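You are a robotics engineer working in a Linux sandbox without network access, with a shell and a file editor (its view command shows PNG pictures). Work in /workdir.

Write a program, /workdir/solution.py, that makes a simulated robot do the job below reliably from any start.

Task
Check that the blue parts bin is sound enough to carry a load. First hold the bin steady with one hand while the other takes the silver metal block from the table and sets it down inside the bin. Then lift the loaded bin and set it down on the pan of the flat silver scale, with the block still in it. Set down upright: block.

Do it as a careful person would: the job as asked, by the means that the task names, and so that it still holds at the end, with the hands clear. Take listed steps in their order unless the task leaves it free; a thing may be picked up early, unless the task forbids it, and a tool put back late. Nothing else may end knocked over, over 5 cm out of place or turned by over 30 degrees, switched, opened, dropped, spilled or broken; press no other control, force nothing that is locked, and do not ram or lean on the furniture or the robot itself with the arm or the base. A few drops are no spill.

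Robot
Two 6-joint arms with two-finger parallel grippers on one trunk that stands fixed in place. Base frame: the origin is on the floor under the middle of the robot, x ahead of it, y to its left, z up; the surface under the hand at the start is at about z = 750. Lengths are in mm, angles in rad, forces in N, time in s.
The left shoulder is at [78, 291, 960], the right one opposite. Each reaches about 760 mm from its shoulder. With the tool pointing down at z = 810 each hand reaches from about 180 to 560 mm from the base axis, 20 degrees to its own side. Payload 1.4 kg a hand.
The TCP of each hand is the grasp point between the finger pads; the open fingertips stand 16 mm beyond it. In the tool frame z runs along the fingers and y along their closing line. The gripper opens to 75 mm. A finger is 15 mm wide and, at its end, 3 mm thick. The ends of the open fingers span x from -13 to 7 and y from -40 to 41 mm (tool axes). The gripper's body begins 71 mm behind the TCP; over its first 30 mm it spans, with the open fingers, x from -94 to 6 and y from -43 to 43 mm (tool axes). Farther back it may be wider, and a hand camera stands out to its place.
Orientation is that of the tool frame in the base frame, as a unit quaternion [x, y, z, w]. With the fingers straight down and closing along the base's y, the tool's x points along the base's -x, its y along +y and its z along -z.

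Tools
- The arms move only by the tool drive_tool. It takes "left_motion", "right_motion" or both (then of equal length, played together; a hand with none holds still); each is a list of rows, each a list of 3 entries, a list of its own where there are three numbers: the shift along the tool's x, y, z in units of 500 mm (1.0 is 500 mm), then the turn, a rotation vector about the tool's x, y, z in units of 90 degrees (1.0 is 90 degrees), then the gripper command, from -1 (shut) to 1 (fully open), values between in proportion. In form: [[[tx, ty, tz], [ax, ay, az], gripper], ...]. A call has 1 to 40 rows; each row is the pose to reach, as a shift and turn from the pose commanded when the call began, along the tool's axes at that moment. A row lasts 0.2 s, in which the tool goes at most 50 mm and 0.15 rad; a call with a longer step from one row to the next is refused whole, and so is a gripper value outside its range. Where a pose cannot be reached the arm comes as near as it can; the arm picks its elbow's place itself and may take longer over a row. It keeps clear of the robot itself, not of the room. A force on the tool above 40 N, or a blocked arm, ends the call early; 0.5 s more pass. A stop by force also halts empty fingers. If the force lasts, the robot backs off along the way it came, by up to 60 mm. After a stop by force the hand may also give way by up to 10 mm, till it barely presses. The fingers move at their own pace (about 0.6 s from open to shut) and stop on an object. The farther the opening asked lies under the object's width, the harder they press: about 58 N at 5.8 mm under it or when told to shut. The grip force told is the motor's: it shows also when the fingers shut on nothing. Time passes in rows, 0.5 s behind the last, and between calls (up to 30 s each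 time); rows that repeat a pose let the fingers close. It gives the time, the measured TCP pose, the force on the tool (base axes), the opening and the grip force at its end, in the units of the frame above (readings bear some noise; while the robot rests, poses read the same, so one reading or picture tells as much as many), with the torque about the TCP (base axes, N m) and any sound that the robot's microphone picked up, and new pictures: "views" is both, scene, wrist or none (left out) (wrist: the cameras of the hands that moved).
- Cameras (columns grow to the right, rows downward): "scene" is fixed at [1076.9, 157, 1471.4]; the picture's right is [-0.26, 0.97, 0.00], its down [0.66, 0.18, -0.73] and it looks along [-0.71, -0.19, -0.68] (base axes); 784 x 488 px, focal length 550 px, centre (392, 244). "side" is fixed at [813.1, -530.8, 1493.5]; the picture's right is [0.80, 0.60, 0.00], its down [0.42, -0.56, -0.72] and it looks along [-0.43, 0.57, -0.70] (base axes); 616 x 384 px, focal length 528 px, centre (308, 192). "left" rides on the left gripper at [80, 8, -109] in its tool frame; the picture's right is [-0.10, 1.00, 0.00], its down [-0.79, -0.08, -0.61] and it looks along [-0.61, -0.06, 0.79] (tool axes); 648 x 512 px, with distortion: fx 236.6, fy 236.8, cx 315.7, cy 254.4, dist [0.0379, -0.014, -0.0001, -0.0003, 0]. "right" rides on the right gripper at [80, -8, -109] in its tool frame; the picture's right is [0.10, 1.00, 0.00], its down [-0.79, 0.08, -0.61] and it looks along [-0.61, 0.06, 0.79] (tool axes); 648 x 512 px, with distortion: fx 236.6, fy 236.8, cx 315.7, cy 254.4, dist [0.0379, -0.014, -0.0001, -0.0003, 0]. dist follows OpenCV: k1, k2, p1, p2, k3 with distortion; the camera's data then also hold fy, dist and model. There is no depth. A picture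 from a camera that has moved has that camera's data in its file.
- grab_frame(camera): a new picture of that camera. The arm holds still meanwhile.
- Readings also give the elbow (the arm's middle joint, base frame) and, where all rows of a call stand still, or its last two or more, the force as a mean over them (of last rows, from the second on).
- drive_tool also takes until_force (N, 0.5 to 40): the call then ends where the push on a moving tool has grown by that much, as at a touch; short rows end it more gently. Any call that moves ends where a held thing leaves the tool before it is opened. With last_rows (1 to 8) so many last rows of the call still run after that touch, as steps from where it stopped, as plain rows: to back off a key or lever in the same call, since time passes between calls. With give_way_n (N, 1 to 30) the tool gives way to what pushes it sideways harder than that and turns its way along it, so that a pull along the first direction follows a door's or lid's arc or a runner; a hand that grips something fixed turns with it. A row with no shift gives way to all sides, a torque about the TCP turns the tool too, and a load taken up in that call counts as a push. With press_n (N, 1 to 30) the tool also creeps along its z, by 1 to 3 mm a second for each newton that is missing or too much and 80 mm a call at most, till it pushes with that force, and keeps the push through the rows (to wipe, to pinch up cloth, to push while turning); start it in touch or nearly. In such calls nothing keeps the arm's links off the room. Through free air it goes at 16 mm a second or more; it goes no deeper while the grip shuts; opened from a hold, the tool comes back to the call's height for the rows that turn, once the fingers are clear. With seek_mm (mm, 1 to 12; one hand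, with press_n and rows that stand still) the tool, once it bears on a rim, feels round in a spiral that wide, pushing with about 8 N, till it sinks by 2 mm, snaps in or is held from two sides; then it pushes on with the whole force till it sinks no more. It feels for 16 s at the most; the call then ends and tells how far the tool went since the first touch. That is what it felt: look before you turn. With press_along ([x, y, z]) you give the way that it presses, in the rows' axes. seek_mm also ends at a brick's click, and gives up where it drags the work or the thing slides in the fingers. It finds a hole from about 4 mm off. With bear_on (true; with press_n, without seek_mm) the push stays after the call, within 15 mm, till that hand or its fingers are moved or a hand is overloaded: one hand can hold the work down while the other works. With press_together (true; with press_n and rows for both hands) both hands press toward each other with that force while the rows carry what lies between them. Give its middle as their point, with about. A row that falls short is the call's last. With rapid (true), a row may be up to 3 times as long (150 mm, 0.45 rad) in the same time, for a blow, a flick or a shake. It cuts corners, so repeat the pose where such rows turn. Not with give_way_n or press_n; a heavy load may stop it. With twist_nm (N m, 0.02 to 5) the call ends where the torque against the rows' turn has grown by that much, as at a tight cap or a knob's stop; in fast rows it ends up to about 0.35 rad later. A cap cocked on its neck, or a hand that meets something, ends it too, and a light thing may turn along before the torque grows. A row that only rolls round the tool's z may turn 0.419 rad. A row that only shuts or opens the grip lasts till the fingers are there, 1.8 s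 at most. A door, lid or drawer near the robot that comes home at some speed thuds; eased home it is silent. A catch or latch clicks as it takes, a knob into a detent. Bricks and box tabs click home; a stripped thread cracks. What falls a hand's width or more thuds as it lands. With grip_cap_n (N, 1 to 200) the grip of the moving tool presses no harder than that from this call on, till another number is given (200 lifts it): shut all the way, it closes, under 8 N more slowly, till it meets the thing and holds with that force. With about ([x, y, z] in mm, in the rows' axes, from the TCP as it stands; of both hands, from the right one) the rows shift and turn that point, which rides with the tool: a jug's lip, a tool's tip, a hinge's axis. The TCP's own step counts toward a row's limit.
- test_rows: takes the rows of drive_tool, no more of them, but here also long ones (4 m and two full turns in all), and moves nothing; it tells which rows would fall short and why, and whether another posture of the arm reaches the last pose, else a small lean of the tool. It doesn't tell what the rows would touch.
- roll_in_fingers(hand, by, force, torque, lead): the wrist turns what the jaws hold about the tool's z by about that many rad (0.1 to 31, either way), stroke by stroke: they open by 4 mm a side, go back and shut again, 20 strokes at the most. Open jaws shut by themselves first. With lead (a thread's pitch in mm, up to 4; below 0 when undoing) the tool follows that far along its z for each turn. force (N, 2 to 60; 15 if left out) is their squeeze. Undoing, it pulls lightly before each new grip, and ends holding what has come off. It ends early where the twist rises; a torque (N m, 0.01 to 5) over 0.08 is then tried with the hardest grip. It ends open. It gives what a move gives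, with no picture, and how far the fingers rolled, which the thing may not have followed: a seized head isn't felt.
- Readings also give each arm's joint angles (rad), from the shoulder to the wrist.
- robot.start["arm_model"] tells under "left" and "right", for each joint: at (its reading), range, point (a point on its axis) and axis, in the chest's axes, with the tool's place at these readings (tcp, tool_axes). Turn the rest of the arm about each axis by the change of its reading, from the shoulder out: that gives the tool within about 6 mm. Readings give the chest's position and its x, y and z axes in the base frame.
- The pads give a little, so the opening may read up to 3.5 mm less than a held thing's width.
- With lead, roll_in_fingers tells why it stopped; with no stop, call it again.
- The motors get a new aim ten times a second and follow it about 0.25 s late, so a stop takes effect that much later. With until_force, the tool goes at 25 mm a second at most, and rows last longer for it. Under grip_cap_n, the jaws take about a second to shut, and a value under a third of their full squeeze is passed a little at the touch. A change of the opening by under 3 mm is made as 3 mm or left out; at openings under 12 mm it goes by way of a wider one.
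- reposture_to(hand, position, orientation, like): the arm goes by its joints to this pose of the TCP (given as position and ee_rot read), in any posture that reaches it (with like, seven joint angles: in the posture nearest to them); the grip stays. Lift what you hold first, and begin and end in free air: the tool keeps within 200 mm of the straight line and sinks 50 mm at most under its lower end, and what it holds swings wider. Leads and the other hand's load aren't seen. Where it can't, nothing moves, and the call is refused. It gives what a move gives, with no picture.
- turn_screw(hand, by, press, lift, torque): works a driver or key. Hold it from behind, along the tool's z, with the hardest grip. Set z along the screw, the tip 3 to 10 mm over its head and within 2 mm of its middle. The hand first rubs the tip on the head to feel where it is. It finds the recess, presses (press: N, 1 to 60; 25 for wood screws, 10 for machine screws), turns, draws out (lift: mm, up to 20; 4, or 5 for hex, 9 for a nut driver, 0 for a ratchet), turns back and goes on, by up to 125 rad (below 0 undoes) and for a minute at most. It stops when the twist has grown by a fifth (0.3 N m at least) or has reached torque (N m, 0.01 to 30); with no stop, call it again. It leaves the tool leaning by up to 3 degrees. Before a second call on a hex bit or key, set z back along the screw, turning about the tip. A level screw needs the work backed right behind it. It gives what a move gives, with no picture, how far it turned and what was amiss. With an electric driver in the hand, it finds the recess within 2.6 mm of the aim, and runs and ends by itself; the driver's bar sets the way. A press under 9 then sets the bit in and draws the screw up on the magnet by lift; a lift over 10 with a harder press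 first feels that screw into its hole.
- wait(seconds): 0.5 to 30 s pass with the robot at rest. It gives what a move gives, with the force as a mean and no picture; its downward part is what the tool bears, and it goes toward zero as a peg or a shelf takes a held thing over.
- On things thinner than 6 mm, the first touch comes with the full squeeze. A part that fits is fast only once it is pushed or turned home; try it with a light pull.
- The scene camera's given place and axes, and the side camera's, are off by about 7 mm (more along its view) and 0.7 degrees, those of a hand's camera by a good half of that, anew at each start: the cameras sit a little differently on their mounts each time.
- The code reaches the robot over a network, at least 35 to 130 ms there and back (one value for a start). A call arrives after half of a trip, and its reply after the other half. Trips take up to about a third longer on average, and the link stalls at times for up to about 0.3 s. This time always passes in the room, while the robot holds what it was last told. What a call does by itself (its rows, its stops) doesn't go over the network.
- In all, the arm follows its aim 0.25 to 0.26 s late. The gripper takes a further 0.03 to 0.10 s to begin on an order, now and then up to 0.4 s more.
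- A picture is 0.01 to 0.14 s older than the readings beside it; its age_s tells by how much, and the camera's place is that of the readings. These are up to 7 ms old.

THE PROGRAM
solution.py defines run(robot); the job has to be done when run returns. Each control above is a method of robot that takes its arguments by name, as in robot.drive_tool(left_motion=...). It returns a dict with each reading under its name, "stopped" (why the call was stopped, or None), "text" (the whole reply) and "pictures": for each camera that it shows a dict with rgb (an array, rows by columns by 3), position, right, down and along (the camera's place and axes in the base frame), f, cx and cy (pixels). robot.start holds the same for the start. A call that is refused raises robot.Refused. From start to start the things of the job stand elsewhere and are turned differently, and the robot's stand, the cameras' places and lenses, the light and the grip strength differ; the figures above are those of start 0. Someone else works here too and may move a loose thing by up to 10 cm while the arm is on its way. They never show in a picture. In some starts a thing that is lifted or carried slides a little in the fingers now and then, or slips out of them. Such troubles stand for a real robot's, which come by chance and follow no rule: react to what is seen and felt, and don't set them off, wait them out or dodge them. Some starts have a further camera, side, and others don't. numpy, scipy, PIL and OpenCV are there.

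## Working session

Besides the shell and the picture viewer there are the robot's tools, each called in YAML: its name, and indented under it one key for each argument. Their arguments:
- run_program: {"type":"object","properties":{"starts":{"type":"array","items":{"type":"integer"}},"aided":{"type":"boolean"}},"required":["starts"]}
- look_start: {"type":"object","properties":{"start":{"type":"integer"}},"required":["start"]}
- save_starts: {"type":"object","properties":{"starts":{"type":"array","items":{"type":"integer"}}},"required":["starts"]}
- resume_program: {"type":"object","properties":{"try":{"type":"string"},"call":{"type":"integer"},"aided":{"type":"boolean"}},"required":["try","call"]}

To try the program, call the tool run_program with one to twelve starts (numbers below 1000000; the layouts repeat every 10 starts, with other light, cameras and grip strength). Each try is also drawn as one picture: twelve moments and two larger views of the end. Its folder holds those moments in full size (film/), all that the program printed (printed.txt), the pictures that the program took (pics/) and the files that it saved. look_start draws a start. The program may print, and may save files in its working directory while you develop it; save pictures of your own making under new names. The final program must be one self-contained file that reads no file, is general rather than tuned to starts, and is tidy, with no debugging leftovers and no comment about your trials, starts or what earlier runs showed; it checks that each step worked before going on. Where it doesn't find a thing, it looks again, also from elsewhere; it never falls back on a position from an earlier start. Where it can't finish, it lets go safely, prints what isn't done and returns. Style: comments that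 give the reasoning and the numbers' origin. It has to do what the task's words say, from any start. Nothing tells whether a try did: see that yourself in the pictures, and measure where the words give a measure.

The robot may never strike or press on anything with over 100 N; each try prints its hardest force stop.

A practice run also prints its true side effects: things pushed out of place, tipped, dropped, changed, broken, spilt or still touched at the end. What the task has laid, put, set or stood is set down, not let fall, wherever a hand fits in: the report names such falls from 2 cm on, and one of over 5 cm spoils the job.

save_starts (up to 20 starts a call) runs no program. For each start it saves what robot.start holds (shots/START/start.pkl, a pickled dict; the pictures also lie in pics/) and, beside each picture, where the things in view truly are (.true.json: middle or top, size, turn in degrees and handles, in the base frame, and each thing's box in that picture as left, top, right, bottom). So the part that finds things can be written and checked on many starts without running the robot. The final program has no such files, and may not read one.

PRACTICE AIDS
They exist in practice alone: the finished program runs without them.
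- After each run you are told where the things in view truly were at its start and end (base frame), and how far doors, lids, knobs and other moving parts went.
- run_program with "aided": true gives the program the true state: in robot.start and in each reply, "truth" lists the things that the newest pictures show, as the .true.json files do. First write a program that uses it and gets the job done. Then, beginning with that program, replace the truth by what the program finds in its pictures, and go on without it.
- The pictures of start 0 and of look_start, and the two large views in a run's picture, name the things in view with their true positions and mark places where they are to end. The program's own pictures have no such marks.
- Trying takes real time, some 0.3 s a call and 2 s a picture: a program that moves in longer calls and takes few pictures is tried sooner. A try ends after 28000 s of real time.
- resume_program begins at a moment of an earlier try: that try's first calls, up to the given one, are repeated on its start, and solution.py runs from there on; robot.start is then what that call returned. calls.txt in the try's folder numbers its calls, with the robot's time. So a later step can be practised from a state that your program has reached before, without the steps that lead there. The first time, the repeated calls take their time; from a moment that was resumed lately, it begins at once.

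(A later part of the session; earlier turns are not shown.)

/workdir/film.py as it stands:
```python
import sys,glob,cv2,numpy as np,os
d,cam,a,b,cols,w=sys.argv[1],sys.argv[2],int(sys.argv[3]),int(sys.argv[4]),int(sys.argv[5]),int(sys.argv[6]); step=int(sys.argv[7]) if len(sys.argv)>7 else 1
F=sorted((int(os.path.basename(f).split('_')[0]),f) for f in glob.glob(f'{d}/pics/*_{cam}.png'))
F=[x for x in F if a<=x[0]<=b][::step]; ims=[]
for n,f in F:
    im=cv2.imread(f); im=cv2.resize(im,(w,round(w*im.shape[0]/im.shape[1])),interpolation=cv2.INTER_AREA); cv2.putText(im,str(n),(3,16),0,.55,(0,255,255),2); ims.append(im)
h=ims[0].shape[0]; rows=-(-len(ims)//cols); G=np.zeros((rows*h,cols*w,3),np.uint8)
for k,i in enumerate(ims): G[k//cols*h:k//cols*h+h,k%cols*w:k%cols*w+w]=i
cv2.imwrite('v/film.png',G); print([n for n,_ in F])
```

```bash
cd /workdir && cat src/d_vision.py
```

```text
# ---------------------------------------------------------------- seeing

def sample(image, pixels):
    """Bilinear values of a one-channel image at an array of (column, row)."""
    return map_coordinates(image, [pixels[..., 1], pixels[..., 0]], order=1, mode="nearest")


def corrected(pose, error, pivot):
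    """The pose after a small correction: a shift, and a turn about pivot (six numbers)."""
    axes = turn(error[3:])
    return pivot + axes @ (pose[0] - pivot) + error[:3], axes @ pose[1]


def spread(shift, angle):
    return np.r_[[shift] * 3, [angle] * 3]


class View:
    """A picture, the camera that took it, and how far that camera is off its given pose."""

    def __init__(self, camera, picture, error, leeway, pivot=None):
        self.camera = camera
        self.given = np.array(picture["position"]), np.array([picture[k] for k in ("right", "down", "along")]).T
        self.error, self.expected, self.leeway = np.array(error), np.array(error), leeway
        self.pivot = self.given[0] if pivot is None else pivot
        self.focal = np.array([picture["f"], picture.get("fy", picture["f"])])
        self.centre = np.array([picture["cx"], picture["cy"]])
        self.distortion = np.array(picture.get("dist", np.zeros(5)), float)
        rgb = cv2.GaussianBlur(np.asarray(picture["rgb"], np.float32), (0, 0), 0.8)
        self.size = np.array(rgb.shape[1::-1])
        self.light = np.log(rgb.mean(2) + 15)
        # One number parts the three materials in light and in shade: the wooden table
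        # is at 0.12 to 0.3, bare metal near 0 and the bin at -0.3 to -0.6.
        self.warmth = (rgb[..., 0] - rgb[..., 2]) / (rgb[..., 0] + rgb[..., 2] + 20)
        self.blue = np.clip((-self.warmth - 0.12) / 0.2, 0, 1)
        # The same against the light of the neighbourhood: here a blurred edge stays in its place.
        self.chill = (rgb[..., 2] - rgb[..., 0]) / cv2.GaussianBlur(rgb[..., 0] + rgb[..., 2] + 20, (0, 0), 5)
        self.open = np.ones(self.light.shape, bool)  # where nothing known stands in the way
        # Cameras differ in colour cast and exposure, so metal is told from the table as this one sees it.
        x, y = combinations(np.arange(250, 700, 10), np.arange(-400, 200, 10))
        pixels = self.project(np.c_[x, y, np.full(len(x), TABLE_Z)])
        table = pixels[self.look_up(self.warmth, pixels) > 0.04]
        wood_warmth = np.median(np.r_[self.look_up(self.warmth, table), 0.1])
        wood_light = np.median(np.r_[self.look_up(self.light, table), 4.0])
        self.grey = np.clip(2.5 - 3.3 * self.warmth / wood_warmth, 0, 1) * np.clip((self.warmth + 0.24) / 0.08, 0, 1)
        # A metal top mirrors the ceiling: it has at least 0.6 of the table's light, dark plastic under 0.5.
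        self.metal = self.grey * np.clip((self.light - wood_light + 0.7) / 0.2, 0, 1)
        self.wood = self.warmth > 0.7 * wood_warmth
        self.other = np.maximum(1 - self.grey, rgb[..., 0] > 248)  # over-exposed, wood is as white as metal

    @property
    def pose(self):
        return corrected(self.given, self.error, self.pivot)

    def project(self, points, pose=None):
        q = to_local(pose or self.pose, points)
        flat = q[..., :2] / np.maximum(q[..., 2:], 1e-3)  # what is behind lands far outside
        r2 = np.minimum(flat[..., :1] ** 2 + flat[..., 1:] ** 2, 3.5)  # the picture's corners are at 3.1
        return flat * (1 + r2 * (self.distortion[0] + r2 * self.distortion[1])) * self.focal + self.centre

    def rays(self, pixels):
        """Unit vectors along the lines of sight of these pixels."""
        flat = cv2.undistortPoints(((pixels - self.centre) / self.focal).reshape(-1, 1, 2), np.eye(3), self.distortion)
        rays = np.c_[flat[:, 0], np.ones(len(flat))] @ self.pose[1].T
        return rays / np.linalg.norm(rays, axis=1, keepdims=True)

    def mask(self, test):
        """Where a test of the lines of sight holds, tried at every fourth pixel."""
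        pixels = np.stack(np.meshgrid(*[np.arange(1.5, n, 4) for n in self.size]), axis=-1)
        return cv2.resize(test(self.rays(pixels)).reshape(pixels.shape[:2]).astype(np.uint8), tuple(self.size)) > 0

    def covered(self, centres, radii):
        """Where the picture has these balls."""
        centres = centres - self.pose[0]
        tangent2 = (centres**2).sum(1) - radii**2
        centres, tangents = centres[tangent2 > 0], np.sqrt(tangent2[tangent2 > 0])
        return self.mask(lambda rays: (rays @ centres.T > tangents).any(1))

    def hide(self, centres, radii):
        self.open = self.open & ~self.covered(centres, radii)

    def expect_block(self, place):
        """Around this place dark grey counts as metal too: the block may mirror a hand that is about to take it."""
        self.metal = np.where(self.covered(place[None], np.linalg.norm(BLOCK) + np.array([15])), self.grey, self.metal)

    def behind(self, bin_pose, z):
        """A copy that also leaves out where the bin, if given, hides things at height z."""
        view, eye = copy(self), self.pose[0]
        if bin_pose is not None:
            hidden = self.mask(lambda rays: bin_hits(bin_pose, eye, rays) * -rays[:, 2] < eye[2] - z)
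            surely_bin = (self.blue > 0.5).astype(np.uint8)  # the camera's error must not hide anything else
            if to_local(bin_pose, eye)[1] < -BIN_TOP[1]:     # but the white label would pass for metal
                corners = np.clip(self.project(to_world(bin_pose, BIN_LABEL)), -1e4, 1e4)
                cv2.fillConvexPoly(surely_bin, corners.astype(np.int32), 1)
            view.open = self.open & (cv2.dilate(hidden * surely_bin, np.ones((5, 5), np.uint8)) == 0)
        return view

    def magnification(self, point):
        return self.focal[0] / np.linalg.norm(point - self.pose[0])

    def doubt(self, point):
        """By how many mm the camera may misplace this point."""
        return np.hypot(self.leeway[0], self.leeway[3] * np.linalg.norm(point - self.pose[0]))

    def align(self, seen, pose):
        """Correct the camera so that what it has seen at one pose is at the other."""
        place, axes = compose(compose(pose, inverse(seen)), self.pose)
        axes = axes @ self.given[1].T
        self.error = np.r_[place - self.pivot - axes @ (self.given[0] - self.pivot), turn_vector(axes)]

    def look_up(self, image, pixels):
        """Nearest values of an image; zero outside the picture and behind the robot."""
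        column, row = (np.clip(pixels[..., k] + 1.5, 0, self.size[k] + 1).astype(int) for k in (0, 1))
        return np.pad(image * self.open, 1)[row, column]

    def shows(self, pixels):
        return self.look_up(self.open, pixels)

    def grain(self, shape, blur):
        """Per pixel, a complex number whose angle is twice that of the edge there; its size is 1 at a clear edge."""
        total, energy = 0, 0
        for image in [self.blue] if shape is BIN_SHAPE else [self.light, 3 * self.chill]:
            image = cv2.GaussianBlur(image, (0, 0), blur)
            slope = (cv2.Sobel(image, -1, 1, 0) + 1j * cv2.Sobel(image, -1, 0, 1)) * blur / 8
            total, energy = total - slope**2, energy + np.abs(slope) ** 2
        return total / (energy + 0.04**2)


CROSS = np.array([(0, 0), (1, 0), (-1, 0), (0, 1), (0, -1)])
BIN_CORE = np.c_[40 * CROSS, np.full(len(CROSS), 30)]


class Shape:
    """Points along a thing's edges, each with the edge's direction and the normals of the two faces there."""

    def __init__(self, edges, step, half=None, foot=0.0):
        """half gives the half sizes of a flat metal top and its height; foot is the height of the table."""
        rows = []
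        for start, end, *normals in edges:
            way = np.subtract(end, start)
            length = np.linalg.norm(way)
            count = max(round(length / step), 1)
            rows += [(start + way * (k + 0.5) / count, way / length, *normals) for k in range(count)]
        self.points, self.directions, *self.normals = np.array(rows, float).transpose(1, 0, 2)
        self.weights, self.core = np.ones(len(rows)), BIN_CORE
        if half is not None:
            self.core = np.c_[0.7 * half[:2].min() * CROSS, np.full(len(CROSS), half[2])]
            # Upright metal faces mirror the table and fade into it; a top mirrors the ceiling.
            self.weights += 2 * (self.points[:, 2] > half[2] - 1e-3)
            signs = np.array([(x, y) for x in (-1, 0, 1) for y in (-1, 0, 1) if x or y])
            self.top = np.c_[0.65 * signs * half[:2], np.full(8, half[2])]
            self.around = np.c_[signs * (half[:2] + 25), np.full(8, foot)]


def box_edges(corner):
    """The twelve edges of a box; corner gives the corner that belongs to three signs."""
    edges = []
    for axis, first, second in itertools.product(range(3), (-1, 1), (-1, 1)):
        along, a, b = np.roll(np.eye(3), -axis, axis=0)
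        a, b = first * a, second * b
        edges.append((corner(a + b - along), corner(a + b + along), a, b))
    return edges


def bin_point(x, y, z, inset=0.0):
    """The point of the bin's outside at height z; x and y run from -1 to 1."""
    half = BIN_FOOT + (BIN_TOP - BIN_FOOT) * z / BIN_HEIGHT
    return np.array([x * (half[0] - inset), y * half[1], z])


def bin_model():
    """The bin's edges, and its walls as quadrilaterals."""
    top, low = BIN_HEIGHT, BIN_FRONT_HEIGHT
    edges = [edge for edge in box_edges(lambda s: bin_point(s[0], s[1], top * (s[2] > 0)))
             if not (edge[2][1] < 0 and edge[3][2] > 0)]  # no rim over the front
    edges.append((bin_point(-1, -1, low, BIN_POST), bin_point(1, -1, low, BIN_POST), (0, -1, 0), UP))
    walls = [[bin_point(x, y, 0) for x, y in ((-1, -1), (1, -1), (1, 1), (-1, 1))]]
    for y, high in ((-1, low), (1, top)):
        walls.append([bin_point(x, y, z) for x, z in ((-1, 0), (1, 0), (1, high), (-1, high))])
    for x in (-1, 1):
        post = [bin_point(x, -1, z, inset) for z, inset in ((low, BIN_POST), (top, BIN_POST), (top, 0), (low, 0))]
        walls += [post, [bin_point(x, y, z) for y, z in ((-1, 0), (1, 0), (1, top), (-1, top))]]
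        edges.append((post[0], post[1], (0, -1, 0), UP))
    shape = Shape(edges, 12)
    # In a search the white label on the front would pass for the table under its foot.
    shape.weights[(shape.points[:, 1] < 1 - BIN_FOOT[1]) & (shape.points[:, 2] < 1)] = 0
    return shape, np.array(walls)


def scale_model():
    """The straight parts of the edge of the scale's plate."""
    edges = []
    for normal, along in ((np.roll([s, 0], k), np.roll([0, 1], k)) for s in (-1, 1) for k in (0, 1)):
        start, end = (np.r_[normal * SCALE + s * along * (SCALE - SCALE_CORNER), SCALE_HEIGHT] for s in (-1, 1))
        edges.append((start, end, UP, UP))
    return Shape(edges, 12, np.r_[SCALE, SCALE_HEIGHT])


def block_model(half):
    return Shape(box_edges(lambda signs: signs * half), 7, half, -half[2])


BIN_SHAPE, BIN_WALLS = bin_model()
SCALE_SHAPE = scale_model()
BLOCK_SHAPE, LYING_SHAPE = block_model(BLOCK), block_model(BLOCK[[0, 2, 1]])


def bin_hits(bin_pose, eye, rays):
    """For each ray from eye, after how many of its lengths it meets the bin (inf if it does not)."""
    eye, rays = to_local(bin_pose, eye), rays @ bin_pose[1]
    corners = BIN_WALLS - eye
    normals = np.cross(corners[:, 1] - corners[:, 0], corners[:, 2] - corners[:, 1])
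    sides = np.einsum("wck,nk->nwc", np.cross(corners, np.roll(corners, -1, axis=1)), rays)
    depth = (normals * corners[:, 0]).sum(1) / (rays @ normals.T + 1e-9)
    inside = (sides > 0).all(2) | (sides < 0).all(2)
    return np.where(inside & (depth > 0), depth, np.inf).min(1)


def colour_scores(view, shape, places, axes):
    """For arrays of poses, how surely the thing's top is metal and the table around it is not."""
    top, around = (view.project(places[:, None] + points @ axes.transpose(0, 2, 1))
                   for points in (shape.top, shape.around))
    metal, other = (view.look_up(image, pixels).sum(1) / np.maximum(view.shows(pixels).sum(1), 3)
                    for image, pixels in ((view.metal, top), (view.other, around)))
    return np.clip(2.5 * metal - 1.25, 0, 1) * np.clip(4 * other - 0.6, 0, 1)


def edge_scores(view, shape, places, axes, blur):
    """For arrays of poses, how much of the thing's visible edges the picture shows (1 at best)."""
    grain, scores = view.grain(shape, blur), [np.zeros(0)]
    for first in range(0, len(places), 1000):  # in batches, to bound the memory
        place, back = places[first:first + 1000, None], axes[first:first + 1000].transpose(0, 2, 1)
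        points = place + shape.points @ back
        eye = ((view.pose[0] - place) @ back.transpose(0, 2, 1))[:, 0]
        a, b = (eye @ normals.T > (shape.points * normals).sum(1) for normals in shape.normals)
        pixels = view.project(points)
        way = (view.project(points + shape.directions @ back) - pixels).view(complex)[..., 0] + 1e-9
        # Within the bin all is blue, so only its outline counts.
        length = np.minimum(np.abs(way), 5) * shape.weights * (a ^ b if shape is BIN_SHAPE else a | b)
        match = (view.look_up(grain, pixels) * way.conj() / way).real
        # A hidden edge is neither for nor against a pose; it counts half as a missing one.
        scores.append((match * length).sum(1) / ((1 + view.shows(pixels)) / 2 * length + 1e-6).sum(1))
    return np.concatenate(scores)


def find_edges(view, shape, pose, reach):
    """Look across the thing's visible edges, up to reach pixels each way, for the edge in the picture.

    Gives the points looked from (thing's frame), the direction across, the pixel found and its weight.
    """
    eye, points = view.pose[0], to_world(pose, shape.points)
    if shape is BIN_SHAPE:
        # On the outline, a ray passing 2 mm aside meets the bin on one side only.
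        aside = np.cross(points - eye, shape.directions @ pose[1].T)
        aside *= 2 / np.linalg.norm(aside, axis=1, keepdims=True)
        a, b = (np.isfinite(bin_hits(pose, eye, points + s * aside - eye)) for s in (1, -1))
        used, sign = a ^ b, np.where(a, 1, -1)
    else:
        sight = to_local(pose, eye) - shape.points
        used, sign = np.any([(sight * normals).sum(1) > 0 for normals in shape.normals], axis=0), 1
    pixels = view.project(points)
    way = view.project(points + shape.directions @ pose[1].T) - pixels
    across = (sign * np.array([-way[:, 1], way[:, 0]]) / (np.linalg.norm(way, axis=1) + 1e-9)).T
    used &= view.shows(pixels - 3 * across) & view.shows(pixels + 3 * across)
    pixels, across = pixels[used], across[used]

    offsets = np.arange(-reach - 1.0, reach + 1.1, 0.5)
    line = pixels[:, None] + offsets[:, None] * across[:, None]
    profiles = sample(view.light, line), sample(view.chill, line)
    light, chill = (profile[:, 4:] - profile[:, :-4] for profile in profiles)
    strength = np.hypot(light, 3 * chill)
    if shape is BIN_SHAPE:  # a step towards blue; seen at a slant, a wall mirrors the table and looks grey
        before, after = (sample(view.warmth, line[:, 2:-2] + s * across[:, None]) for s in (-3, 3))
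        strength = 3 * np.maximum(chill, 0) * ((before > -0.2) & (after < 0.03) & (before - after > 0.1))
    strength *= view.shows(line[:, 2:-2])
    peaks = np.pad((strength[:, 1:-1] >= strength[:, :-2]) & (strength[:, 1:-1] > strength[:, 2:]), ((0, 0), (1, 1)))
    clear = peaks * strength**2 / (strength**2 + 0.1**2)
    best = (clear * np.exp(-(offsets[2:-2] / reach) ** 2)).argmax(1)
    rows = np.arange(len(best))
    return shape.points[used], across, line[rows, best + 2], clear[rows, best]


def fit(things, views, reaches=(10, 7, 5, 3, 2, 2)):
    """Move things and cameras, each within its leeway, till the edges lie on those in the pictures.

    things are (shape, pose, leeway). Gives their poses and the share of each one's edges
    found in each view; the views keep their new errors. Edges are sought within reaches (mm).
    """
    prior = np.array([np.zeros(6)] * len(things) + [view.expected for view in views])
    leeway = np.array([thing[2] for thing in things] + [view.leeway for view in views])
    state = np.array([np.zeros(6)] * len(things) + [view.error for view in views])
    shares = np.zeros((len(things), len(views)))
    for span in reaches:
        normal, gradient = np.eye(state.size), ((prior - state) / leeway).ravel()
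        for (t, (shape, start, _)), (v, view) in itertools.product(enumerate(things), enumerate(views, len(things))):
            reach = round(np.clip(span * view.magnification(start[0]), 3, 30))
            local, across, found, weight = find_edges(view, shape, corrected(start, state[t], start[0]), reach)

            def misses(change):
                points = to_world(corrected(start, state[t] + change[:6], start[0]), local)
                camera = corrected(view.given, state[v] + change[6:], view.pivot)
                return ((found - view.project(points, camera)) * across).sum(1)

            miss = misses(np.zeros(12))
            slopes = np.array([(miss - misses(change)) * 100 for change in np.diag(np.r_[leeway[t], leeway[v]]) / 100])
            shares[t, v - len(things)] = (weight * (np.abs(miss) < 1.6)).sum() / (len(miss) + 5)
            # Far misses are mostly other edges. The errors of neighbouring points go together,
            # so each counts as good to 2 pixels only.
            weight = weight / (1 + (2 * miss / reach) ** 2) ** 2 / 2**2
            index = np.r_[6 * t:6 * t + 6, 6 * v:6 * v + 6]
            normal[np.ix_(index, index)] += slopes * weight @ slopes.T
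            gradient[index] += slopes * weight @ miss
        state += np.linalg.solve(normal, gradient).reshape(-1, 6) * leeway
        for view, error in zip(views, state[len(things):]):
            view.error = error.copy()
    return [corrected(pose, error, pose[0]) for (_, pose, _), error in zip(things, state)], shares


def search(shape, views, base, reach, step, turns, allowed=None):
    """Try the thing at shifts of up to reach and at turns about the vertical, from the pose base.

    Finds the pose that the views together like best, and gives for each view the
    score and the pose of its own best match within its camera's leeway of that.
    """
    offsets = step * np.arange(-(reach // step), reach // step + 1.0)
    dx, dy, index = combinations(offsets, offsets, np.arange(len(turns)))
    places, axes = base[0] + np.c_[dx, dy, 0 * dx], (yawed(turns) @ base[1])[index]
    spots = places[::len(turns)]
    free = allowed(spots) if allowed else True
    expected = np.linalg.norm(spots - base[0], axis=1) < 35
    size, total, volumes = (len(offsets), len(offsets), len(turns)), 0, []
    for view in views:
        # First the cheap test: however it is turned, the thing's core has its colour.
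        # Near where it is expected, the core may as well be hidden.
        pixels = view.project(spots[:, None] + shape.core)
        core = view.look_up(view.blue if shape is BIN_SHAPE else view.metal, pixels).sum(1)
        likely = core >= 0.5 * ~expected + 0.55 * view.shows(pixels).sum(1)
        tried = np.flatnonzero(np.repeat(free & likely, len(turns)))
        colours = np.ones(len(tried)) if shape is BIN_SHAPE else colour_scores(view, shape, places[tried], axes[tried])
        alive, volume = tried[colours > 0], np.zeros(len(places))
        blur = np.clip(0.5 * step * view.magnification(base[0]), 1.3, 6)  # half a step of the search
        volume[alive] = colours[colours > 0] * edge_scores(view, shape, places[alive], axes[alive], blur)
        cells = round(1.5 * view.doubt(base[0]) / step)
        volumes.append((volume.reshape(size), cells))
        # Any picture has chance matches of about 0.25; only what is beyond that adds up.
        excess, width = np.maximum(volume - 0.25, 0).reshape(size), 2 * cells + 1
        nearby = maximum_filter(excess, (width, width, 3), mode=("nearest", "nearest", "wrap"))
        total = total + nearby + excess / width**2
    (x, y, k), matches = np.unravel_index(total.argmax(), size), []
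    for volume, cells in volumes:
        near = [np.clip(np.arange(i - cells, i + cells + 1), 0, len(offsets) - 1) for i in (x, y)]
        xs, ys, ks = combinations(*near, [k - 1, k, k + 1])
        scores = volume[xs, ys, ks % len(turns)]  # after all its turns a shape looks as it did at first
        own = scores.argmax()
        angle = turns[0] + ks[own] * (turns[1] - turns[0])
        matches.append((scores[own], (base[0] + [offsets[xs[own]], offsets[ys[own]], 0], yawed(angle) @ base[1])))
    return matches


Sighting = namedtuple("Sighting", "score pose views")
NOTHING = Sighting(0.0, None, [])
SEEN = 0.42  # true matches score 0.45 to 0.9, chance ones up to 0.4
FAINT = 0.3  # but metal against the grey floor has next to no outline, and a tipped camera misses more of it
QUARTER_TURNS, END_OVER_END = yawed(np.arange(4) * np.pi / 2), turn([np.pi, 0, 0])
LEVEL = np.array([20, 20, 0.01, 1e-4, 1e-4, 0.2])  # leeway of a thing that rests on something level
KNOWN = spread(0.01, 1e-4)                         # and of one that is taken as known


def best_of(sightings):
    return max(sightings, key=lambda sighting: sighting.score)


def search_camera(shape, view, pose):
    """Try many errors of a camera, ever closer round the best; gives that score and where the thing then seems to be.

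    A hand's camera may be tipped by several degrees, which no level pose of a large thing close by makes up for.
    """
    draws, best = np.random.default_rng(0).standard_normal((800, 6)), np.zeros(6)
    for width, blur in ((1.3, 6), (0.5, 3.5), (0.2, 2)):
        errors = best + width * view.leeway * draws
        axes = turn(errors[:, 3:])
        places, axes = view.pivot + axes @ (pose[0] - view.pivot) + errors[:, :3], axes @ pose[1]
        scores = edge_scores(view, shape, places, axes, blur) - 0.006 * ((errors / view.leeway) ** 2).sum(1)
        best = errors[scores.argmax()]
    return scores.max(), corrected(pose, best, view.pivot)


def locate(shape, views, base, reach, step, turns, allowed=None, expected=False):
    """Search for a thing, then fit it and the cameras that see it. The score adds up over these views.

    If the thing is expected at base, a hand's faint match right there is worth a closer try.
    """
    matches = search(shape, views, base, reach, step, np.asarray(turns) * DEG, allowed)
    faint = [expected and view.camera in OTHER and FAINT < score <= SEEN and gap(own, base)[0] < 35
             for view, (score, own) in zip(views, matches)]
    trust = [score**3 / view.doubt(base[0]) * (score > SEEN or retry)
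             for view, (score, _), retry in zip(views, matches, faint)]
    if not max(trust):
        return NOTHING
    pose, scores = matches[np.argmax(trust)][1], {}
    for view, (score, own), retry in zip(views, matches, faint):
        if retry or shape is BIN_SHAPE and view.camera in OTHER:
            score, own = search_camera(shape, view, own if retry else pose)
        if score > SEEN:
            view = copy(view)
            view.align(own, pose)
            scores[view] = score
    (pose,), (shares,) = fit([(shape, pose, LEVEL)], list(scores))
    # A hand is mostly 2 to 6 degrees off its reading: a match that needs far more is false, as is one lost in the fit.
    seen = [view for view, share in zip(scores, shares) if share > 0.25 and np.linalg.norm(view.error[3:]) < 9 * DEG]
    return Sighting(0.25 + sum(scores[view] - 0.25 for view in seen), pose, seen) if seen else NOTHING


def display_first(views, scale):
    """The scale's outline is the same both ways round; the end with display and button has far more edges."""
    x, y = combinations(np.arange(-40.0, 66.0, 4.0), np.arange(-98.0, -73.0, 4.0))
    strip, votes = np.c_[x, y, np.full(len(x), SCALE_HEIGHT)], 0.0
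    for view in views:
        busy = np.abs(view.grain(SCALE_SHAPE, 1.0))
        for way in (1, -1):
            pixels = view.project(to_world(scale, strip * [way, way, 1]))
            votes += way * (view.look_up(busy, pixels) - 0.12 * view.shows(pixels)).sum()
    return scale if votes > 0 else (scale[0], scale[1] @ yawed(np.pi))


def scale_uncovered(view, scale, bin_pose):
    """The share of the scale's plate in place of which the view shows wood."""
    x, y = combinations(*(np.linspace(-half, half, 12) for half in SCALE - 12))
    plate, eye = to_world(scale, np.c_[x, y, np.full(len(x), SCALE_HEIGHT)]), view.pose[0]
    in_sight = np.isinf(bin_hits(bin_pose, eye, plate - eye))  # the bin's label has the colour of wood
    return (view.look_up(view.wood, view.project(plate)) * in_sight).mean()


def same_way(found, before):
    """Of the eight frames that fit the found block, the one that goes best with its pose before."""
    top = before[1][:, 2]
    if abs(top @ found[1][:, 2]) < 0.5:  # the upper end of a toppled block points the way it went
        top = np.sign(top[2]) * (found[0] - before[0]) * [1, 1, 0] + UP
    axes = found[1] if top @ found[1][:, 2] > 0 else found[1] @ END_OVER_END
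    return found[0], max(axes @ QUARTER_TURNS, key=lambda axes: np.trace(axes.T @ before[1]))


def long_faces(block):
    """The poses of the block's four long faces: origin in the face's middle, y its outward normal."""
    return [(block[0] + BLOCK[1] * axes[:, 1], axes) for axes in block[1] @ QUARTER_TURNS]


def read_face(view, face):
    """How much of the variation on a long face a label explains: above zero towards +z, below towards -z.

    The label is a lighter or darker patch with a dark line of text. None where the face is not well seen.
    """
    sight = to_local(face, view.pose[0])
    squareness = sight[1] / np.linalg.norm(sight)
    detail = squareness * view.magnification(face[0])  # pixels per mm
    x, z = combinations(np.arange(-14.0, 15.0), np.arange(-21.0, 22.0))
    pixels = view.project(to_world(face, np.c_[x, 0 * x, z]))
    if squareness < 0.35 or detail < 0.2 or view.shows(pixels).mean() < 0.95:
        return None
    light, plain = sample(view.light, pixels), [np.ones(len(x)), x, z, z**2]

    def regress(columns):
        weights = np.linalg.lstsq(np.transpose(columns), light, rcond=None)[0]
        return weights, np.mean((light - weights @ columns) ** 2)

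    def patch(half, middle):  # as blurred as in the picture
        return np.prod([1 + np.tanh((h - np.abs(q)) * detail) for h, q in zip(half, (x, z - middle))], axis=0) / 4

    variation, scores = regress(plain)[1], [0.0]
    for end, off in itertools.product((1, -1), (-3, -1.5, 0, 1.5, 3)):  # the pose may be off by some mm
        weights, rest = regress(plain + [patch(half, end * LABEL_RISE + off) for half in (LABEL, LABEL_TEXT)])
        if weights[-1] < 0:
            scores.append(end * (variation - rest) / (variation + 0.015**2))  # 0.015: the pictures' grain
    return max(scores, key=abs)


def follow(shape, views, guesses, leeway):
    """Fit a thing that may be off the ground from each guess, the likeliest first; scores the share of edges found."""
    best = NOTHING
    for guess in guesses:
        copies = [copy(view) for view in views]
        (pose,), shares = fit([(shape, guess, leeway)], copies, (24, 18, 13, 10, 7, 5, 3, 2))
        score = np.sort(shares[0])[-2:].mean()  # one view of several may have it hidden
        if score > best.score + 0.04:
            best = Sighting(score, pose, copies)
    return best


def shows_table(views, points):
    """For an array of points at the table's height, whether one of the views has wood there."""
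    return np.any([view.look_up(view.other * (view.warmth > -0.02) * (view.warmth < 0.4), view.project(points)) > 0.6
                   for view in views], axis=0)
```

```bash
cd /workdir && cat src/f_job.py
```

```text
# ---------------------------------------------------------------- the job

ROUNDS = 30        # an untroubled job takes three
MOST_TROUBLES = 6  # in a row, with no hand getting hold of anything
MOVED_REACH = 130  # someone may move a thing by 100 mm
FALL_REACH = 240   # and a dropped block may tumble about as far before that
TABLE_MIDDLE, TABLE_REACH = standing(460, -30, 0), 430  # this square takes in all that the arms can work at
LAID = np.zeros(3), turn([np.pi / 2, 0, 0])  # the block's frame within that of the lying shape
SURE = {"bin": 0.55, "scale": 0.7, "block": 0.6}  # scores beyond those of chance matches, also of several views
# Where a hand goes to look for a thing that is not found; its camera sees 250 mm around each.
SWEEP = [np.array([x, y, TABLE_Z]) for x, y in ((450, 0), (620, 150), (330, -250), (330, 250), (600, -220))]


class Job:
    """Works in rounds: look where everything is, then do the next step that this calls for."""

    def __init__(self, robot):
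        self.link = Link(robot)
        self.arms = {hand: Arm(self.link, hand) for hand in OTHER}
        self.cameras = Cameras(self.link, self.arms)
        self.bin = self.block = self.scale = None  # their poses as last known
        self.holder = None     # the arm that has the bin by its wall
        self.loaded = False    # whether the block was set down in the bin and still stands there
        self.bin_fell = False  # whether the bin has slipped and not been set down since
        self.top_known = True  # whether the block's +z is surely its top; not so after a fall
        self.troubles = 0      # since a hand last got hold of something
        self.failed = []       # (hand, tool pose) of the grips tried since then

    @property
    def free_arms(self):
        return [arm for arm in self.arms.values() if arm is not self.holder]

    def room(self, arm, block=False, is_bare=None):
        return Room(self.bin, self.block if block else None, self.arms[OTHER[arm.hand]].balls(), is_bare, self.failed)

    # ---- what is the case

    def inside_bin(self, places):
        return ground_distance(self.bin, places, BIN_FOOT - BLOCK[0] / 2) < 0

    def block_stands_in_bin(self):
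        return is_upright(self.block) and self.inside_bin(self.block[0])

    def share_over_scale(self, bin_pose, margin=0):
        """The share of the bin's foot that is over the scale, or within margin of it."""
        x, y = combinations(np.linspace(-1, 1, 9), np.linspace(-1, 1, 13))
        foot = to_world(bin_pose, np.c_[x, y, 0 * x] * np.r_[BIN_FOOT, 0])
        return (ground_distance(self.scale, foot, SCALE - SCALE_CORNER) < SCALE_CORNER + margin).mean()

    def bin_on_pan(self):
        """Whether the bin's middle is well within the pan, and its foot off the tare button."""
        off = np.abs(to_local(self.scale, self.bin[0]) - PAN)
        return off[:2].max() < 50 and tare_clearance(self.scale, self.bin[0][None], self.bin[1][None])[0] > 2

    def note(self, name, pose):
        """The bin, the block or the scale is now at this pose; a block in the bin has gone along with it."""
        if name == "bin" and self.block is not None and self.inside_bin(self.block[0]):
            self.block = compose(pose, compose(inverse(self.bin), self.block))
        setattr(self, name, pose)

    def rested(self, bin_pose):
        """The bin's pose, were it to stand level on the scale or on the table, whichever is more under it."""
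        on_scale = self.share_over_scale(bin_pose) > 0.4
        return standing(*bin_pose[0][:2], yaw_of(bin_pose), TABLE_Z + SCALE_HEIGHT * on_scale)

    # ---- looking

    def see_bin(self, arms):
        """Find the resting bin, near where it was first: with an end hidden it looks the same both ways round."""
        views, found = self.cameras.views(*arms), NOTHING
        if self.bin is not None:
            found = locate(BIN_SHAPE, views, self.bin, MOVED_REACH, 10, np.arange(-90, 90, 7.5))
        if found.score < 0.5:
            found = best_of([found, locate(BIN_SHAPE, views, TABLE_MIDDLE, TABLE_REACH, 10, np.arange(0, 360, 7.5))])
        return found

    def see_footing(self, arms):
        """Find the bin and, by the scale, its height and lean too: it may stand on the plate or on its edge."""
        found = self.see_bin(arms)
        if not found.score or self.scale is None or not self.share_over_scale(found.pose, margin=20):
            return found
        guesses = [standing(*found.pose[0][:2], yaw_of(found.pose), TABLE_Z + height) for height in (SCALE_HEIGHT, 0)]
        free = follow(BIN_SHAPE, found.views, guesses, spread(12, 5 * DEG))
        return free._replace(score=found.score) if free.score else found

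    def see_scale(self, arms):
        """Find the scale. Under the bin it would seem to wander, so once known it moves only on clear signs."""
        views = [view.behind(self.bin, TABLE_Z + SCALE_HEIGHT) for view in self.cameras.views(*arms)]
        if self.scale is None:
            found = locate(SCALE_SHAPE, views, TABLE_MIDDLE, TABLE_REACH, 10, np.arange(0, 180, 5))
            return found._replace(pose=display_first(found.views, found.pose)) if found.score else found
        fixed = views[:len(self.cameras.fixed)]
        gone = max(scale_uncovered(view, self.scale, self.bin) for view in fixed) > 0.03
        found = locate(SCALE_SHAPE, views if gone else fixed, self.scale, MOVED_REACH, 10, np.arange(-60, 61, 5))
        if gone or found.score >= SURE["scale"] and differ(found.pose, self.scale, 15, 5 * DEG):
            return found
        return Sighting(np.inf, self.scale, [])

    def see_block(self, arms, as_it_was=False):
        """Find the block near where it was: as it was, or else standing or lying, in the bin or on the table.

        Failing that it is sought all over the table, but standing only: many a bright edge passes for a lying block.
        """
        views = self.cameras.views(*arms)
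        last = self.block or TABLE_MIDDLE
        was = is_lying(last), self.inside_bin(last[0])
        long_way = last[1][:, 2 if is_lying(last) else 1]
        yaw = np.arctan2(-long_way[0], long_way[1])

        def on_table(places):
            reachable = np.min([np.linalg.norm(places - swivel, axis=1) for swivel in SWIVEL.values()], axis=0) < 700
            gaps = ground_distance(self.bin, places, BIN_FOOT), ground_distance(self.scale, places, SCALE)
            return reachable & (np.min(gaps, axis=0) > 5)

        def attempt(lying, in_bin, middle, reach):
            shape, half, turns = (LYING_SHAPE, BLOCK[0], 18) if lying else (BLOCK_SHAPE, BLOCK[2], 9)
            ground = self.bin[0][2] + BIN_FLOOR if in_bin else TABLE_Z
            found = locate(shape, [view.behind(self.bin, ground + 2 * half) for view in views],
                           standing(*middle[:2], yaw, ground + half), reach, 6, 10 * np.arange(turns),
                           self.inside_bin if in_bin else on_table, expected=as_it_was)
            if not found.score:
                return found
            # A better match is asked of a wide search, and for a change of state with no fall known.
            unlikely = reach == TABLE_REACH or self.top_known and (lying, in_bin) != was
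            pose = same_way(compose(found.pose, LAID) if lying else found.pose, last)
            return Sighting(found.score - 0.15 * unlikely, pose, found.views)

        if as_it_was:
            for view in views:
                view.expect_block(last[0])
            return attempt(*was, last[0], MOVED_REACH)
        found, regions = NOTHING, ((False, last[0], FALL_REACH), (True, self.bin[0], BIN_FOOT[1]))
        if self.block is not None:
            found = best_of(attempt(lying, *region) for lying in (False, True) for region in regions)
        if found.score >= SURE["block"]:
            return found
        return best_of([found, attempt(False, False, TABLE_MIDDLE[0], TABLE_REACH)])

    def look_at(self, arm, target, side):
        """Bring this hand's camera to see target from that side, if there is a way."""
        room = self.room(arm, block=True)
        for _, pose in plan_view(arm.hand, target, side, room):
            if plan_route(arm.hand, arm.pose, pose, room, FULL_OPENING):
                self.travel(arm, pose)
                return True
        return False

    def seek(self, name, see):
        """Look for a thing till it is surely seen, if need be with each free hand from several places; else None."""
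        found, looker = see(self.free_arms), None
        hints = [at_height(pose, TABLE_Z + BLOCK[2])[0] for pose in (getattr(self, name), found.pose) if pose]
        for target, arm in itertools.product(hints + SWEEP, self.free_arms):
            if found.score >= SURE[name]:
                break
            self.park(looker)
            looker = arm
            if self.look_at(arm, target, UP):
                found = see(self.free_arms)
        if found.score >= SURE[name]:
            self.note(name, self.cameras.adopt(found))
        self.park(looker)
        return found if found.score >= SURE[name] else None

    def find_top(self, found):
        """After a fall the block's ends look alike but for its label: look at face after face till that shows."""
        unread = [k for k, face in enumerate(long_faces(self.block)) if face[1][2, 1] > -0.5]
        looks = [(k, arm) for k in unread for arm in self.free_arms]
        while True:
            for view, k in itertools.product(found.views, list(unread)):
                score = read_face(view, long_faces(found.pose)[k])
                if score is not None and abs(score) > 0.55:  # a label scores over 0.8, a bare face under 0.25
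                    self.block = self.block if score > 0 else (self.block[0], self.block[1] @ END_OVER_END)
                    self.top_known = True
                    return
                if score is not None and k in unread:
                    unread.remove(k)
            looks = [look for look in looks if look[0] in unread]
            if not looks:
                # The label may be underneath: then the block is stood up the likelier way, and read again.
                self.top_known = not is_lying(self.block)
                return
            k, arm = looks.pop(0)
            place, axes = long_faces(self.block)[k]
            if self.look_at(arm, place, (axes[:, 1] + UP) / np.linalg.norm(axes[:, 1] + UP)):
                found = self.see_block([arm], as_it_was=True)
                self.park(arm)

    def survey(self):
        """Look where the three things are. Tells whether the bin stands level."""
        for name, see in (("bin", self.see_footing), ("scale", self.see_scale)):
            if not self.seek(name, see):
                raise Trouble(f"the {name} is not to be seen")
        if lean_of(self.bin) > 3.2 * DEG and self.block is not None:  # 18 mm under one corner tip it by 3.9 degrees
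            return False
        self.note("bin", self.rested(self.bin))
        before = self.block
        found = self.seek("block", self.see_block)
        if not found:
            if before is not None:  # it may have toppled, and lean on the bin or be hidden by it
                self.top_known = False
                self.make_room()
            raise Trouble("the block was not to be seen")
        if abs(self.block[1][:, 2] @ (UP if before is None else before[1][:, 2])) < 0.8:
            self.top_known = False
        if not self.top_known:
            self.find_top(found)
        self.loaded = self.loaded and self.block_stands_in_bin()
        return True

    def bare_test(self, *harmless):
        """A test of points on the table: are they seen to be bare now, or by a harmless thing (pose, half sizes)?"""
        views = self.cameras.views(*self.free_arms)

        def is_bare(points):
            off_scale = ground_distance(self.scale, points, SCALE) > 0  # in a glare its plate looks like the table
            bare = shows_table(views, points) & off_scale
            for pose, half in harmless:
                bare |= box_distance(to_local(pose, points)[..., :len(half)], 0, half) < 25
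            return bare

        return is_bare

    def watch_block(self, arm):
        """See how the block sits in the fingers: it may have turned about the pads, or slid down."""
        view = self.cameras.view(arm.hand)
        view.leeway = KNOWN  # only the block's place in the hand is in question
        guesses = [[shifted(arm.held_turned(angle * DEG), -drop * UP) for drop in (0, 10) for angle in angles]
                   for angles in ([0], [-12, 12])]
        straight, turned = (follow(BLOCK_SHAPE, [view], poses, spread(5, 3 * DEG)) for poses in guesses)
        # The fingers hide so many edges that a turned block may fit better by chance, by up to 0.1.
        found = turned if turned.score > straight.score + 0.12 else straight
        if found.score > 0.45:
            arm.grip = compose(inverse(found.pose), arm.pose)

    def watch_rim(self, arm):
        """Over the bin, see by its outline where the hand is: the new posture and the load have changed its error."""
        view = self.cameras.view(arm.hand)
        view.hide(to_world(arm.held_pose, np.outer([-25, 0, 25], UP)), np.full(3, 30.0))
        found = follow(BIN_SHAPE, [view], [self.bin], KNOWN)
        if found.score > 0.6:  # false fits find about half of the edges at most
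            block = compose(corrected(arm.read, found.views[0].error, arm.read[0]), inverse(arm.grip))
            arm.error = arm.error + np.r_[block[0] - arm.held_pose[0], 0, 0, 0]  # so few edges tell the turn poorly

    def watch_bin(self):
        """See how the carried bin hangs: the hand bends under it, and the wall may turn between the pads."""
        arm = self.holder
        guesses = [arm.held_turned(angle * DEG) for angle in (0, -12, 12)]
        found = follow(BIN_SHAPE, self.cameras.views(*self.free_arms), guesses, spread(12, 5 * DEG))
        if found.score > 0.45:
            arm.grip = compose(inverse(found.pose), arm.pose)
        self.note("bin", arm.held_pose)

    # ---- small steps

    def travel(self, arm, goal):
        route = plan_route(arm.hand, arm.pose, goal, self.room(arm, block=True), arm.asked_opening)
        if route is None:
            raise Trouble(f"the {arm.hand} hand has no free way")
        for pose in route:
            arm.move(pose, FREE)

    def park(self, arm):
        if arm is not None and differ(arm.pose, PARK[arm.hand], 40, 10 * DEG):
            arm.asked_opening = FULL_OPENING
            self.travel(arm, PARK[arm.hand])
            arm.set_aim(arm.aim)

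    def approach(self, arm, name, grip, opening):
        """Bring the tool to this pose on the bin or the block. The hand looks twice on its way, and goes by that."""
        middle, rises = (BIN_HEIGHT / 2 * UP, (130, WALL_RISE)) if name == "bin" else (0, (130, 55))
        thing, arm.asked_opening, seen = getattr(self, name), opening, False
        self.failed.append((arm.hand, compose(thing, grip)))  # till it has worked
< truncated lines 275-284 >
... before = self.see_bin([arm]) if name == "bin" else self.see_block([arm], as_it_was=True), thing
            if not found.score:
                raise Trouble(f"the {name} is out of sight")
            seen = seen or any(view.camera == arm.hand for view in found.views)
            thing = self.cameras.adopt(found)
            self.note(name, thing)
            if differ(thing, before, 30, 12 * DEG):
                self.failed.pop()  # no fault of the grip
                raise Trouble(f"the {name} is not where it was")
            look = compose(thing, compose(inverse(before), look))
        if not seen:
            raise Trouble(f"the {arm.hand} hand does not see the {name}")
        tool = compose(thing, grip)
        if gap(arm.pose, look)[0] > 8:
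            arm.move(look, GENTLE)
        arm.move(tool, GENTLE)
        # The hand's height is the least sure: its body may come to rest on the bin's rim, or a fingertip on the table.
        # Pressing on would only drag things. A finger that has landed on top of the thing is 30 mm short.
        short = arm.pose[0][2] - tool[0][2]
        tool = shifted(tool, max(short - 3, 0) * UP)
        if short < 18:
            arm.settle(tool, (4.5, 2 * DEG), tries=2)
        if short >= 18 or differ(arm.pose, tool, 15, 8 * DEG):
            raise Trouble(f"something keeps the {arm.hand} hand from the {name}")

    def take(self, arm, name, grip, opening, widths):
        """Grip the bin or the block, and check that the fingers end between these widths."""
        self.approach(arm, name, grip, opening)
        grip = compose(inverse(getattr(self, name)), arm.pose)
        arm.set_opening(0)
        if not widths[0] < arm.opening < widths[1]:
            arm.set_opening(opening)
            raise Trouble(f"the {arm.hand} hand did not get hold of the {name}")
        arm.grip, self.troubles, self.failed = grip, 0, []

    def bring(self, arm, pose, speed, within=(6, 2 * DEG)):
        """Take the held thing to a pose, making up for the arm's sag.

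        Under the bin, friction holds the arm up to 20 mm high or low, by the way its joints
        turn. So the bin goes in steps of 15 mm, each of which makes up for the last.
        """
        count = int(way_length(arm.held_pose, pose) / 15) + 1 if arm is self.holder else 1
        for step in zip(*between(arm.held_pose, pose, np.arange(1, count + 1) / count)):
            arm.move(compose(step, arm.grip), speed, lead=True)
        arm.settle(compose(pose, arm.grip), within)

    def set_down(self, arm, pose, leeway=15):
        """Lower the held thing from just over a pose till it rests there, at most leeway higher."""
        origin, arm.refuge = arm.refuge, pose  # should anything go wrong from here on, this is the nearest place
        arm.drive(arm.aim_for(compose(pose, arm.grip), lead=True), GENTLE / 2)
        # Now the lead that bore the weight is given up. The aim ends 10 mm too low, more than
        # the height can be wrong by; so soft an arm presses with a few newtons then.
        arm.move(compose(shifted(pose, -10 * UP), arm.grip), GENTLE)
        if arm.held_pose[0][2] > pose[0][2] + leeway:
            arm.refuge = origin
            raise Trouble(f"what the {arm.hand} hand holds does not get down to its place")
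        arm.refuge = None
        self.note("bin" if arm is self.holder else "block", pose)

    def let_go(self, arm):
        """Open the fingers if they are on something, rise till they are over the bin's rim, and park."""
        arm.grip = arm.refuge = None
        if arm is self.holder:
            self.holder = None
        if arm.asked_opening == 0 and arm.opening > 1:
            arm.set_opening(WALL_OPENING if arm.opening < BLOCK[0] else LOOSE_OPENING)
        clear = (TABLE_Z if self.bin is None else self.bin[0][2]) + BIN_HEIGHT - WALL_DEPTH + WALL_RISE
        if arm.pose[0][2] < clear:
            arm.move(at_height(arm.pose, clear), CAREFUL)
        self.park(arm)

    # ---- large steps

    def hold_bin(self, hand, grip):
        arm = self.arms[hand]
        if self.holder is not None:
            self.let_go(self.holder)
        self.park(self.arms[OTHER[hand]])
        self.take(arm, "bin", grip, WALL_OPENING, (1.5, 5.5))
        self.holder = arm
        # Shutting may have drawn the bin to the fingers by some mm.
        self.note("bin", self.cameras.adopt(self.see_bin(self.free_arms)) or self.bin)
        arm.grip = compose(inverse(self.bin), arm.pose)

    def hold_for_carrying(self):
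        """Keep the grip on the bin if it reaches the pan, else take one that does."""
        arm = self.holder
        if arm is not None and np.isfinite(plan_goal(arm.hand, arm.grip, self.bin, self.scale)[0]):
            return
        hand, grip = plan_carry(self.bin, self.block, self.scale, self.failed)
        if hand is None:
            raise Trouble("no grip carries the bin to the pan")
        self.hold_bin(hand, grip)

    def move_block(self, arm, hold, spot):
        """Take the block by this hold and set it down at spot."""
        self.take(arm, "block", hold, BLOCK_OPENING, (32, 40))
        arm.refuge = self.block
        for pose in block_way(self.block, spot, self.bin):
            self.bring(arm, pose, CAREFUL)
            self.watch_block(arm)
        if self.inside_bin(spot[0]):
            self.watch_rim(arm)
            arm.settle(compose(pose, arm.grip), (6, 3 * DEG))
        tool = compose(spot, arm.grip)
        if np.min(self.room(arm).check_lift(arm.hand, tool[0][None], tool[1][None], LOOSE_OPENING, 60)) < 0:
            raise Trouble("the block has slid too far in the fingers")
        if self.holder is not None and self.holder.has_lost_it:
            raise Trouble("the bin is no longer held")
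        self.bring(arm, shifted(spot, 14 * UP), CAREFUL, (6, 1.5 * DEG))
        self.set_down(arm, spot)
        self.loaded = self.block_stands_in_bin()
        self.let_go(arm)

    def load_block(self):
        """The next step towards a block that stands in the bin."""
        held_before = self.holder is not None
        if not held_before:
            _, hand, grip = plan_hold(self.bin, self.block, self.scale, self.failed)
            if hand is not None:
                self.hold_bin(hand, grip)
        if self.holder is not None:
            arm, = self.free_arms
            _, hold, spot = plan_loading(arm.hand, self.block, self.bin, self.holder.grip, self.room(arm))
            if hold is not None:
                return self.move_block(arm, hold, spot)
        if held_before and plan_hold(self.bin, self.block, self.scale, self.failed)[0] < DETOUR_COST:
            self.let_go(self.holder)  # another grip on the bin will do
        elif not self.clear_block():
            if not self.block_stands_in_bin():
                return self.make_room()
            print("The block fell into the bin and stands there; no hand fits in to set it down anew.")
            self.loaded = True

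    def clear_block(self):
        """Take a block that is not upright, or can't be loaded from there, to a better place; False if no hand can."""
        for arm in self.free_arms:
            self.park(arm)
        is_bare = self.bare_test((self.block, BLOCK + 5))
        if self.wipe_block(is_bare):
            return True
        loader = loader_for(self.scale)
        plans = [(*plan_clearing(arm.hand, loader, self.block, self.bin, self.room(arm, is_bare=is_bare)), arm)
                 for arm in self.free_arms]
        _, hold, spot, arm = min(plans, key=lambda plan: plan[0])
        if hold is not None and (not is_upright(self.block) or gap(spot, self.block)[0] > 45):
            self.move_block(arm, hold, spot)
            return True
        if self.holder is None:
            return False
        self.let_go(self.holder)
        return self.clear_block()

    def wipe_block(self, is_bare):
        """Draw out a block that lies so near the trunk that a finger hardly fits behind it. Tells whether it did."""
        rooms = {arm: self.room(arm, is_bare=is_bare) for arm in self.free_arms}
        picks = [cost for arm in rooms for cost, _ in plan_picks(arm.hand, self.block, self.room(arm))]
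        cramped = box_distance(self.block[0], *TRUNK_BOXES[0]) < 75 and min(picks, default=np.inf) > 3
        if not (cramped and is_lying(self.block)):
            return False
        cost, touch, stroke, arm = min(((*plan_wipe(arm.hand, self.block, room), arm) for arm, room in rooms.items()),
                                       key=lambda plan: plan[0])
        if not np.isfinite(cost):
            return False
        self.approach(arm, "block", touch, 0)
        before = self.block
        arm.wipe(stroke, 10)  # a few times the block's weight, so that the fingertips take it along
        self.let_go(arm)
        if not self.seek("block", self.see_block) or not differ(self.block, before, 15, 20 * DEG):
            raise Trouble("the block did not come out from beside the trunk")
        return True

    def make_room(self):
        """Carry the bin to where it is less in the way of the block, or easier to load."""
        grips = [(cost + 2, hand, grip) for hand in OTHER
                 for cost, grip in plan_grips(hand, self.bin, self.block, self.failed)]
        if self.holder is not None:
            grips.append((0, self.holder.hand, self.holder.grip))
        hand, grip, goal = plan_shift(grips, self.bin, self.block, self.scale, self.bare_test((self.bin, BIN_TOP - 10)))
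        if goal is None:
            raise Trouble("the block is out of reach or sight, and there is no better place for the bin")
        if self.holder is None or grip is not self.holder.grip:
            self.hold_bin(hand, grip)
        self.carry_bin(lambda: goal)

    def pan_goal(self):
        """Where the held bin is to go; the scale is looked at again, as it may have been moved."""
        found = self.see_scale(self.free_arms)
        if found.score < SURE["scale"]:
            raise Trouble("the scale is not where it was")
        self.scale = found.pose
        cost, goal = plan_goal(self.holder.hand, self.holder.grip, self.bin, self.scale)
        if not np.isfinite(cost):
            raise Trouble("the pan is out of reach by this grip")
        return goal

    def carry_bin(self, goal_of):
        """Lift the held bin, carry it level and set it down at goal_of(), which is asked anew on the way."""
        arm, height = self.holder, TABLE_Z + CARRY_HEIGHT
        is_bare = self.bare_test((self.bin, BIN_TOP), (self.scale, SCALE))
        arm.refuge, here = self.bin, at_height(self.rested(self.bin), height)
        self.bring(arm, here, GENTLE)
        for _ in range(12):
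            self.watch_bin()
            goal = goal_of()
            distance, angle = gap(here, at_height(goal, height))
            if distance < 12 and angle < 8 * DEG:
                break
            if gap(self.bin, here)[1] > 4 * DEG:
                self.bring(arm, here, GENTLE, (8, 2 * DEG))
            here = plan_leg(arm.hand, arm.grip, here, goal, self.scale, is_bare)
            self.bring(arm, here, CAREFUL)
        for rise in (CARRY_HEIGHT - SCALE_HEIGHT - 10, 14, 14):
            self.bring(arm, shifted(goal, rise * UP), GENTLE, (4, 1.2 * DEG))
            self.watch_bin()
            if not differ(self.bin, shifted(goal, 14 * UP), 8, 2.5 * DEG):
                break
        self.set_down(arm, goal)
        self.bin_fell = False
        self.let_go(arm)

    def step(self):
        """Do what is due next. Tells whether the job was found done."""
        level = self.survey()
        if self.loaded and level and self.bin_on_pan() and self.holder is None and not self.bin_fell:
            return True
        if self.loaded:
            self.hold_for_carrying()
            self.carry_bin(self.pan_goal)
        elif level and self.bin[0][2] == TABLE_Z:
            self.load_block()
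        else:  # on the scale only one hand would reach it
            self.make_room()
        return False

    # ---- after a trouble

    def note_slip(self, arm):
        """What slipped out is to be looked for under the hand."""
        if arm is self.holder:
            self.note("bin", self.rested(arm.held_pose))
            self.bin_fell = True
        else:
            self.block, self.top_known, self.loaded = arm.held_pose, False, False
        arm.grip = arm.refuge = None

    def put_back(self, arm, right_here):
        """Set the held thing down where it was taken from, or right under where it is."""
        ends = arm.held_pose, arm.refuge
        if arm is self.holder:
            way = [at_height(pose, TABLE_Z + CARRY_HEIGHT) for pose in ends]
        else:
            way = block_way(*ends, self.bin)
        spot = arm.refuge
        if right_here or gap(*way)[0] < 30:
            way, spot = [], (np.r_[way[0][0][:2], spot[0][2]], spot[1])
        for pose in way:
            self.bring(arm, pose, GENTLE)
        if arm.held_pose[0][2] > spot[0][2] + 14:
            self.bring(arm, shifted(spot, 14 * UP), GENTLE)
        self.set_down(arm, spot, leeway=50 if right_here else 15)

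    def regroup(self, keep_hold):
        """Put back what is still in the air and clear the hands; one that only steadies the bin may stay."""
        for attempt in range(5):
            try:
                for arm in sorted(self.arms.values(), key=lambda arm: arm is self.holder):
                    if arm.has_lost_it:
                        self.note_slip(arm)
                    if arm.refuge is not None:
                        self.put_back(arm, right_here=attempt > 1)
                    elif keep_hold and arm is self.holder and arm.grip is not None:
                        continue
                    self.let_go(arm)
                return
            except Trouble as trouble:
                print(f"While clearing the hands: {trouble}.")

    def finish(self):
        """Tells whether the job got done."""
        for _ in range(ROUNDS):
            try:
                if self.step():
                    return True
            except Exception as trouble:  # nor must a computation that fails on some picture leave things in the air
                print(f"Trouble: {trouble}.")
                self.regroup(keep_hold=True)
                self.troubles += 1
                self.cameras.forget(fixed_too=self.troubles > 1)
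                if self.troubles >= MOST_TROUBLES or any(arm.refuge for arm in self.arms.values()):
                    break
        self.regroup(keep_hold=False)
        return False


def run(robot):
    job = Job(robot)
    if job.finish():
        print("Done: the bin stands on the scale's pan with the block upright in it.")
    elif job.loaded:
        print("Not done: the block stands in the bin, but the bin is not on the scale's pan.")
    else:
        print("Not done: the block does not stand in the bin, and the loaded bin is not on the scale's pan.")
```

```bash
cd /workdir && python3 film.py runs/043_start143 right 0 200 6 260 && cp v/film.png v/film_r.png && python3 film.py runs/043_start143 side 0 60 3 520
```

```text
[0, 18, 23, 27, 34, 39, 43, 50, 55, 63, 71, 79, 86, 92, 97, 101, 108, 112, 116, 122, 126, 133, 140, 147, 154, 159]
[0, 7, 11, 17, 22, 26, 33, 38, 42, 49, 54]
```

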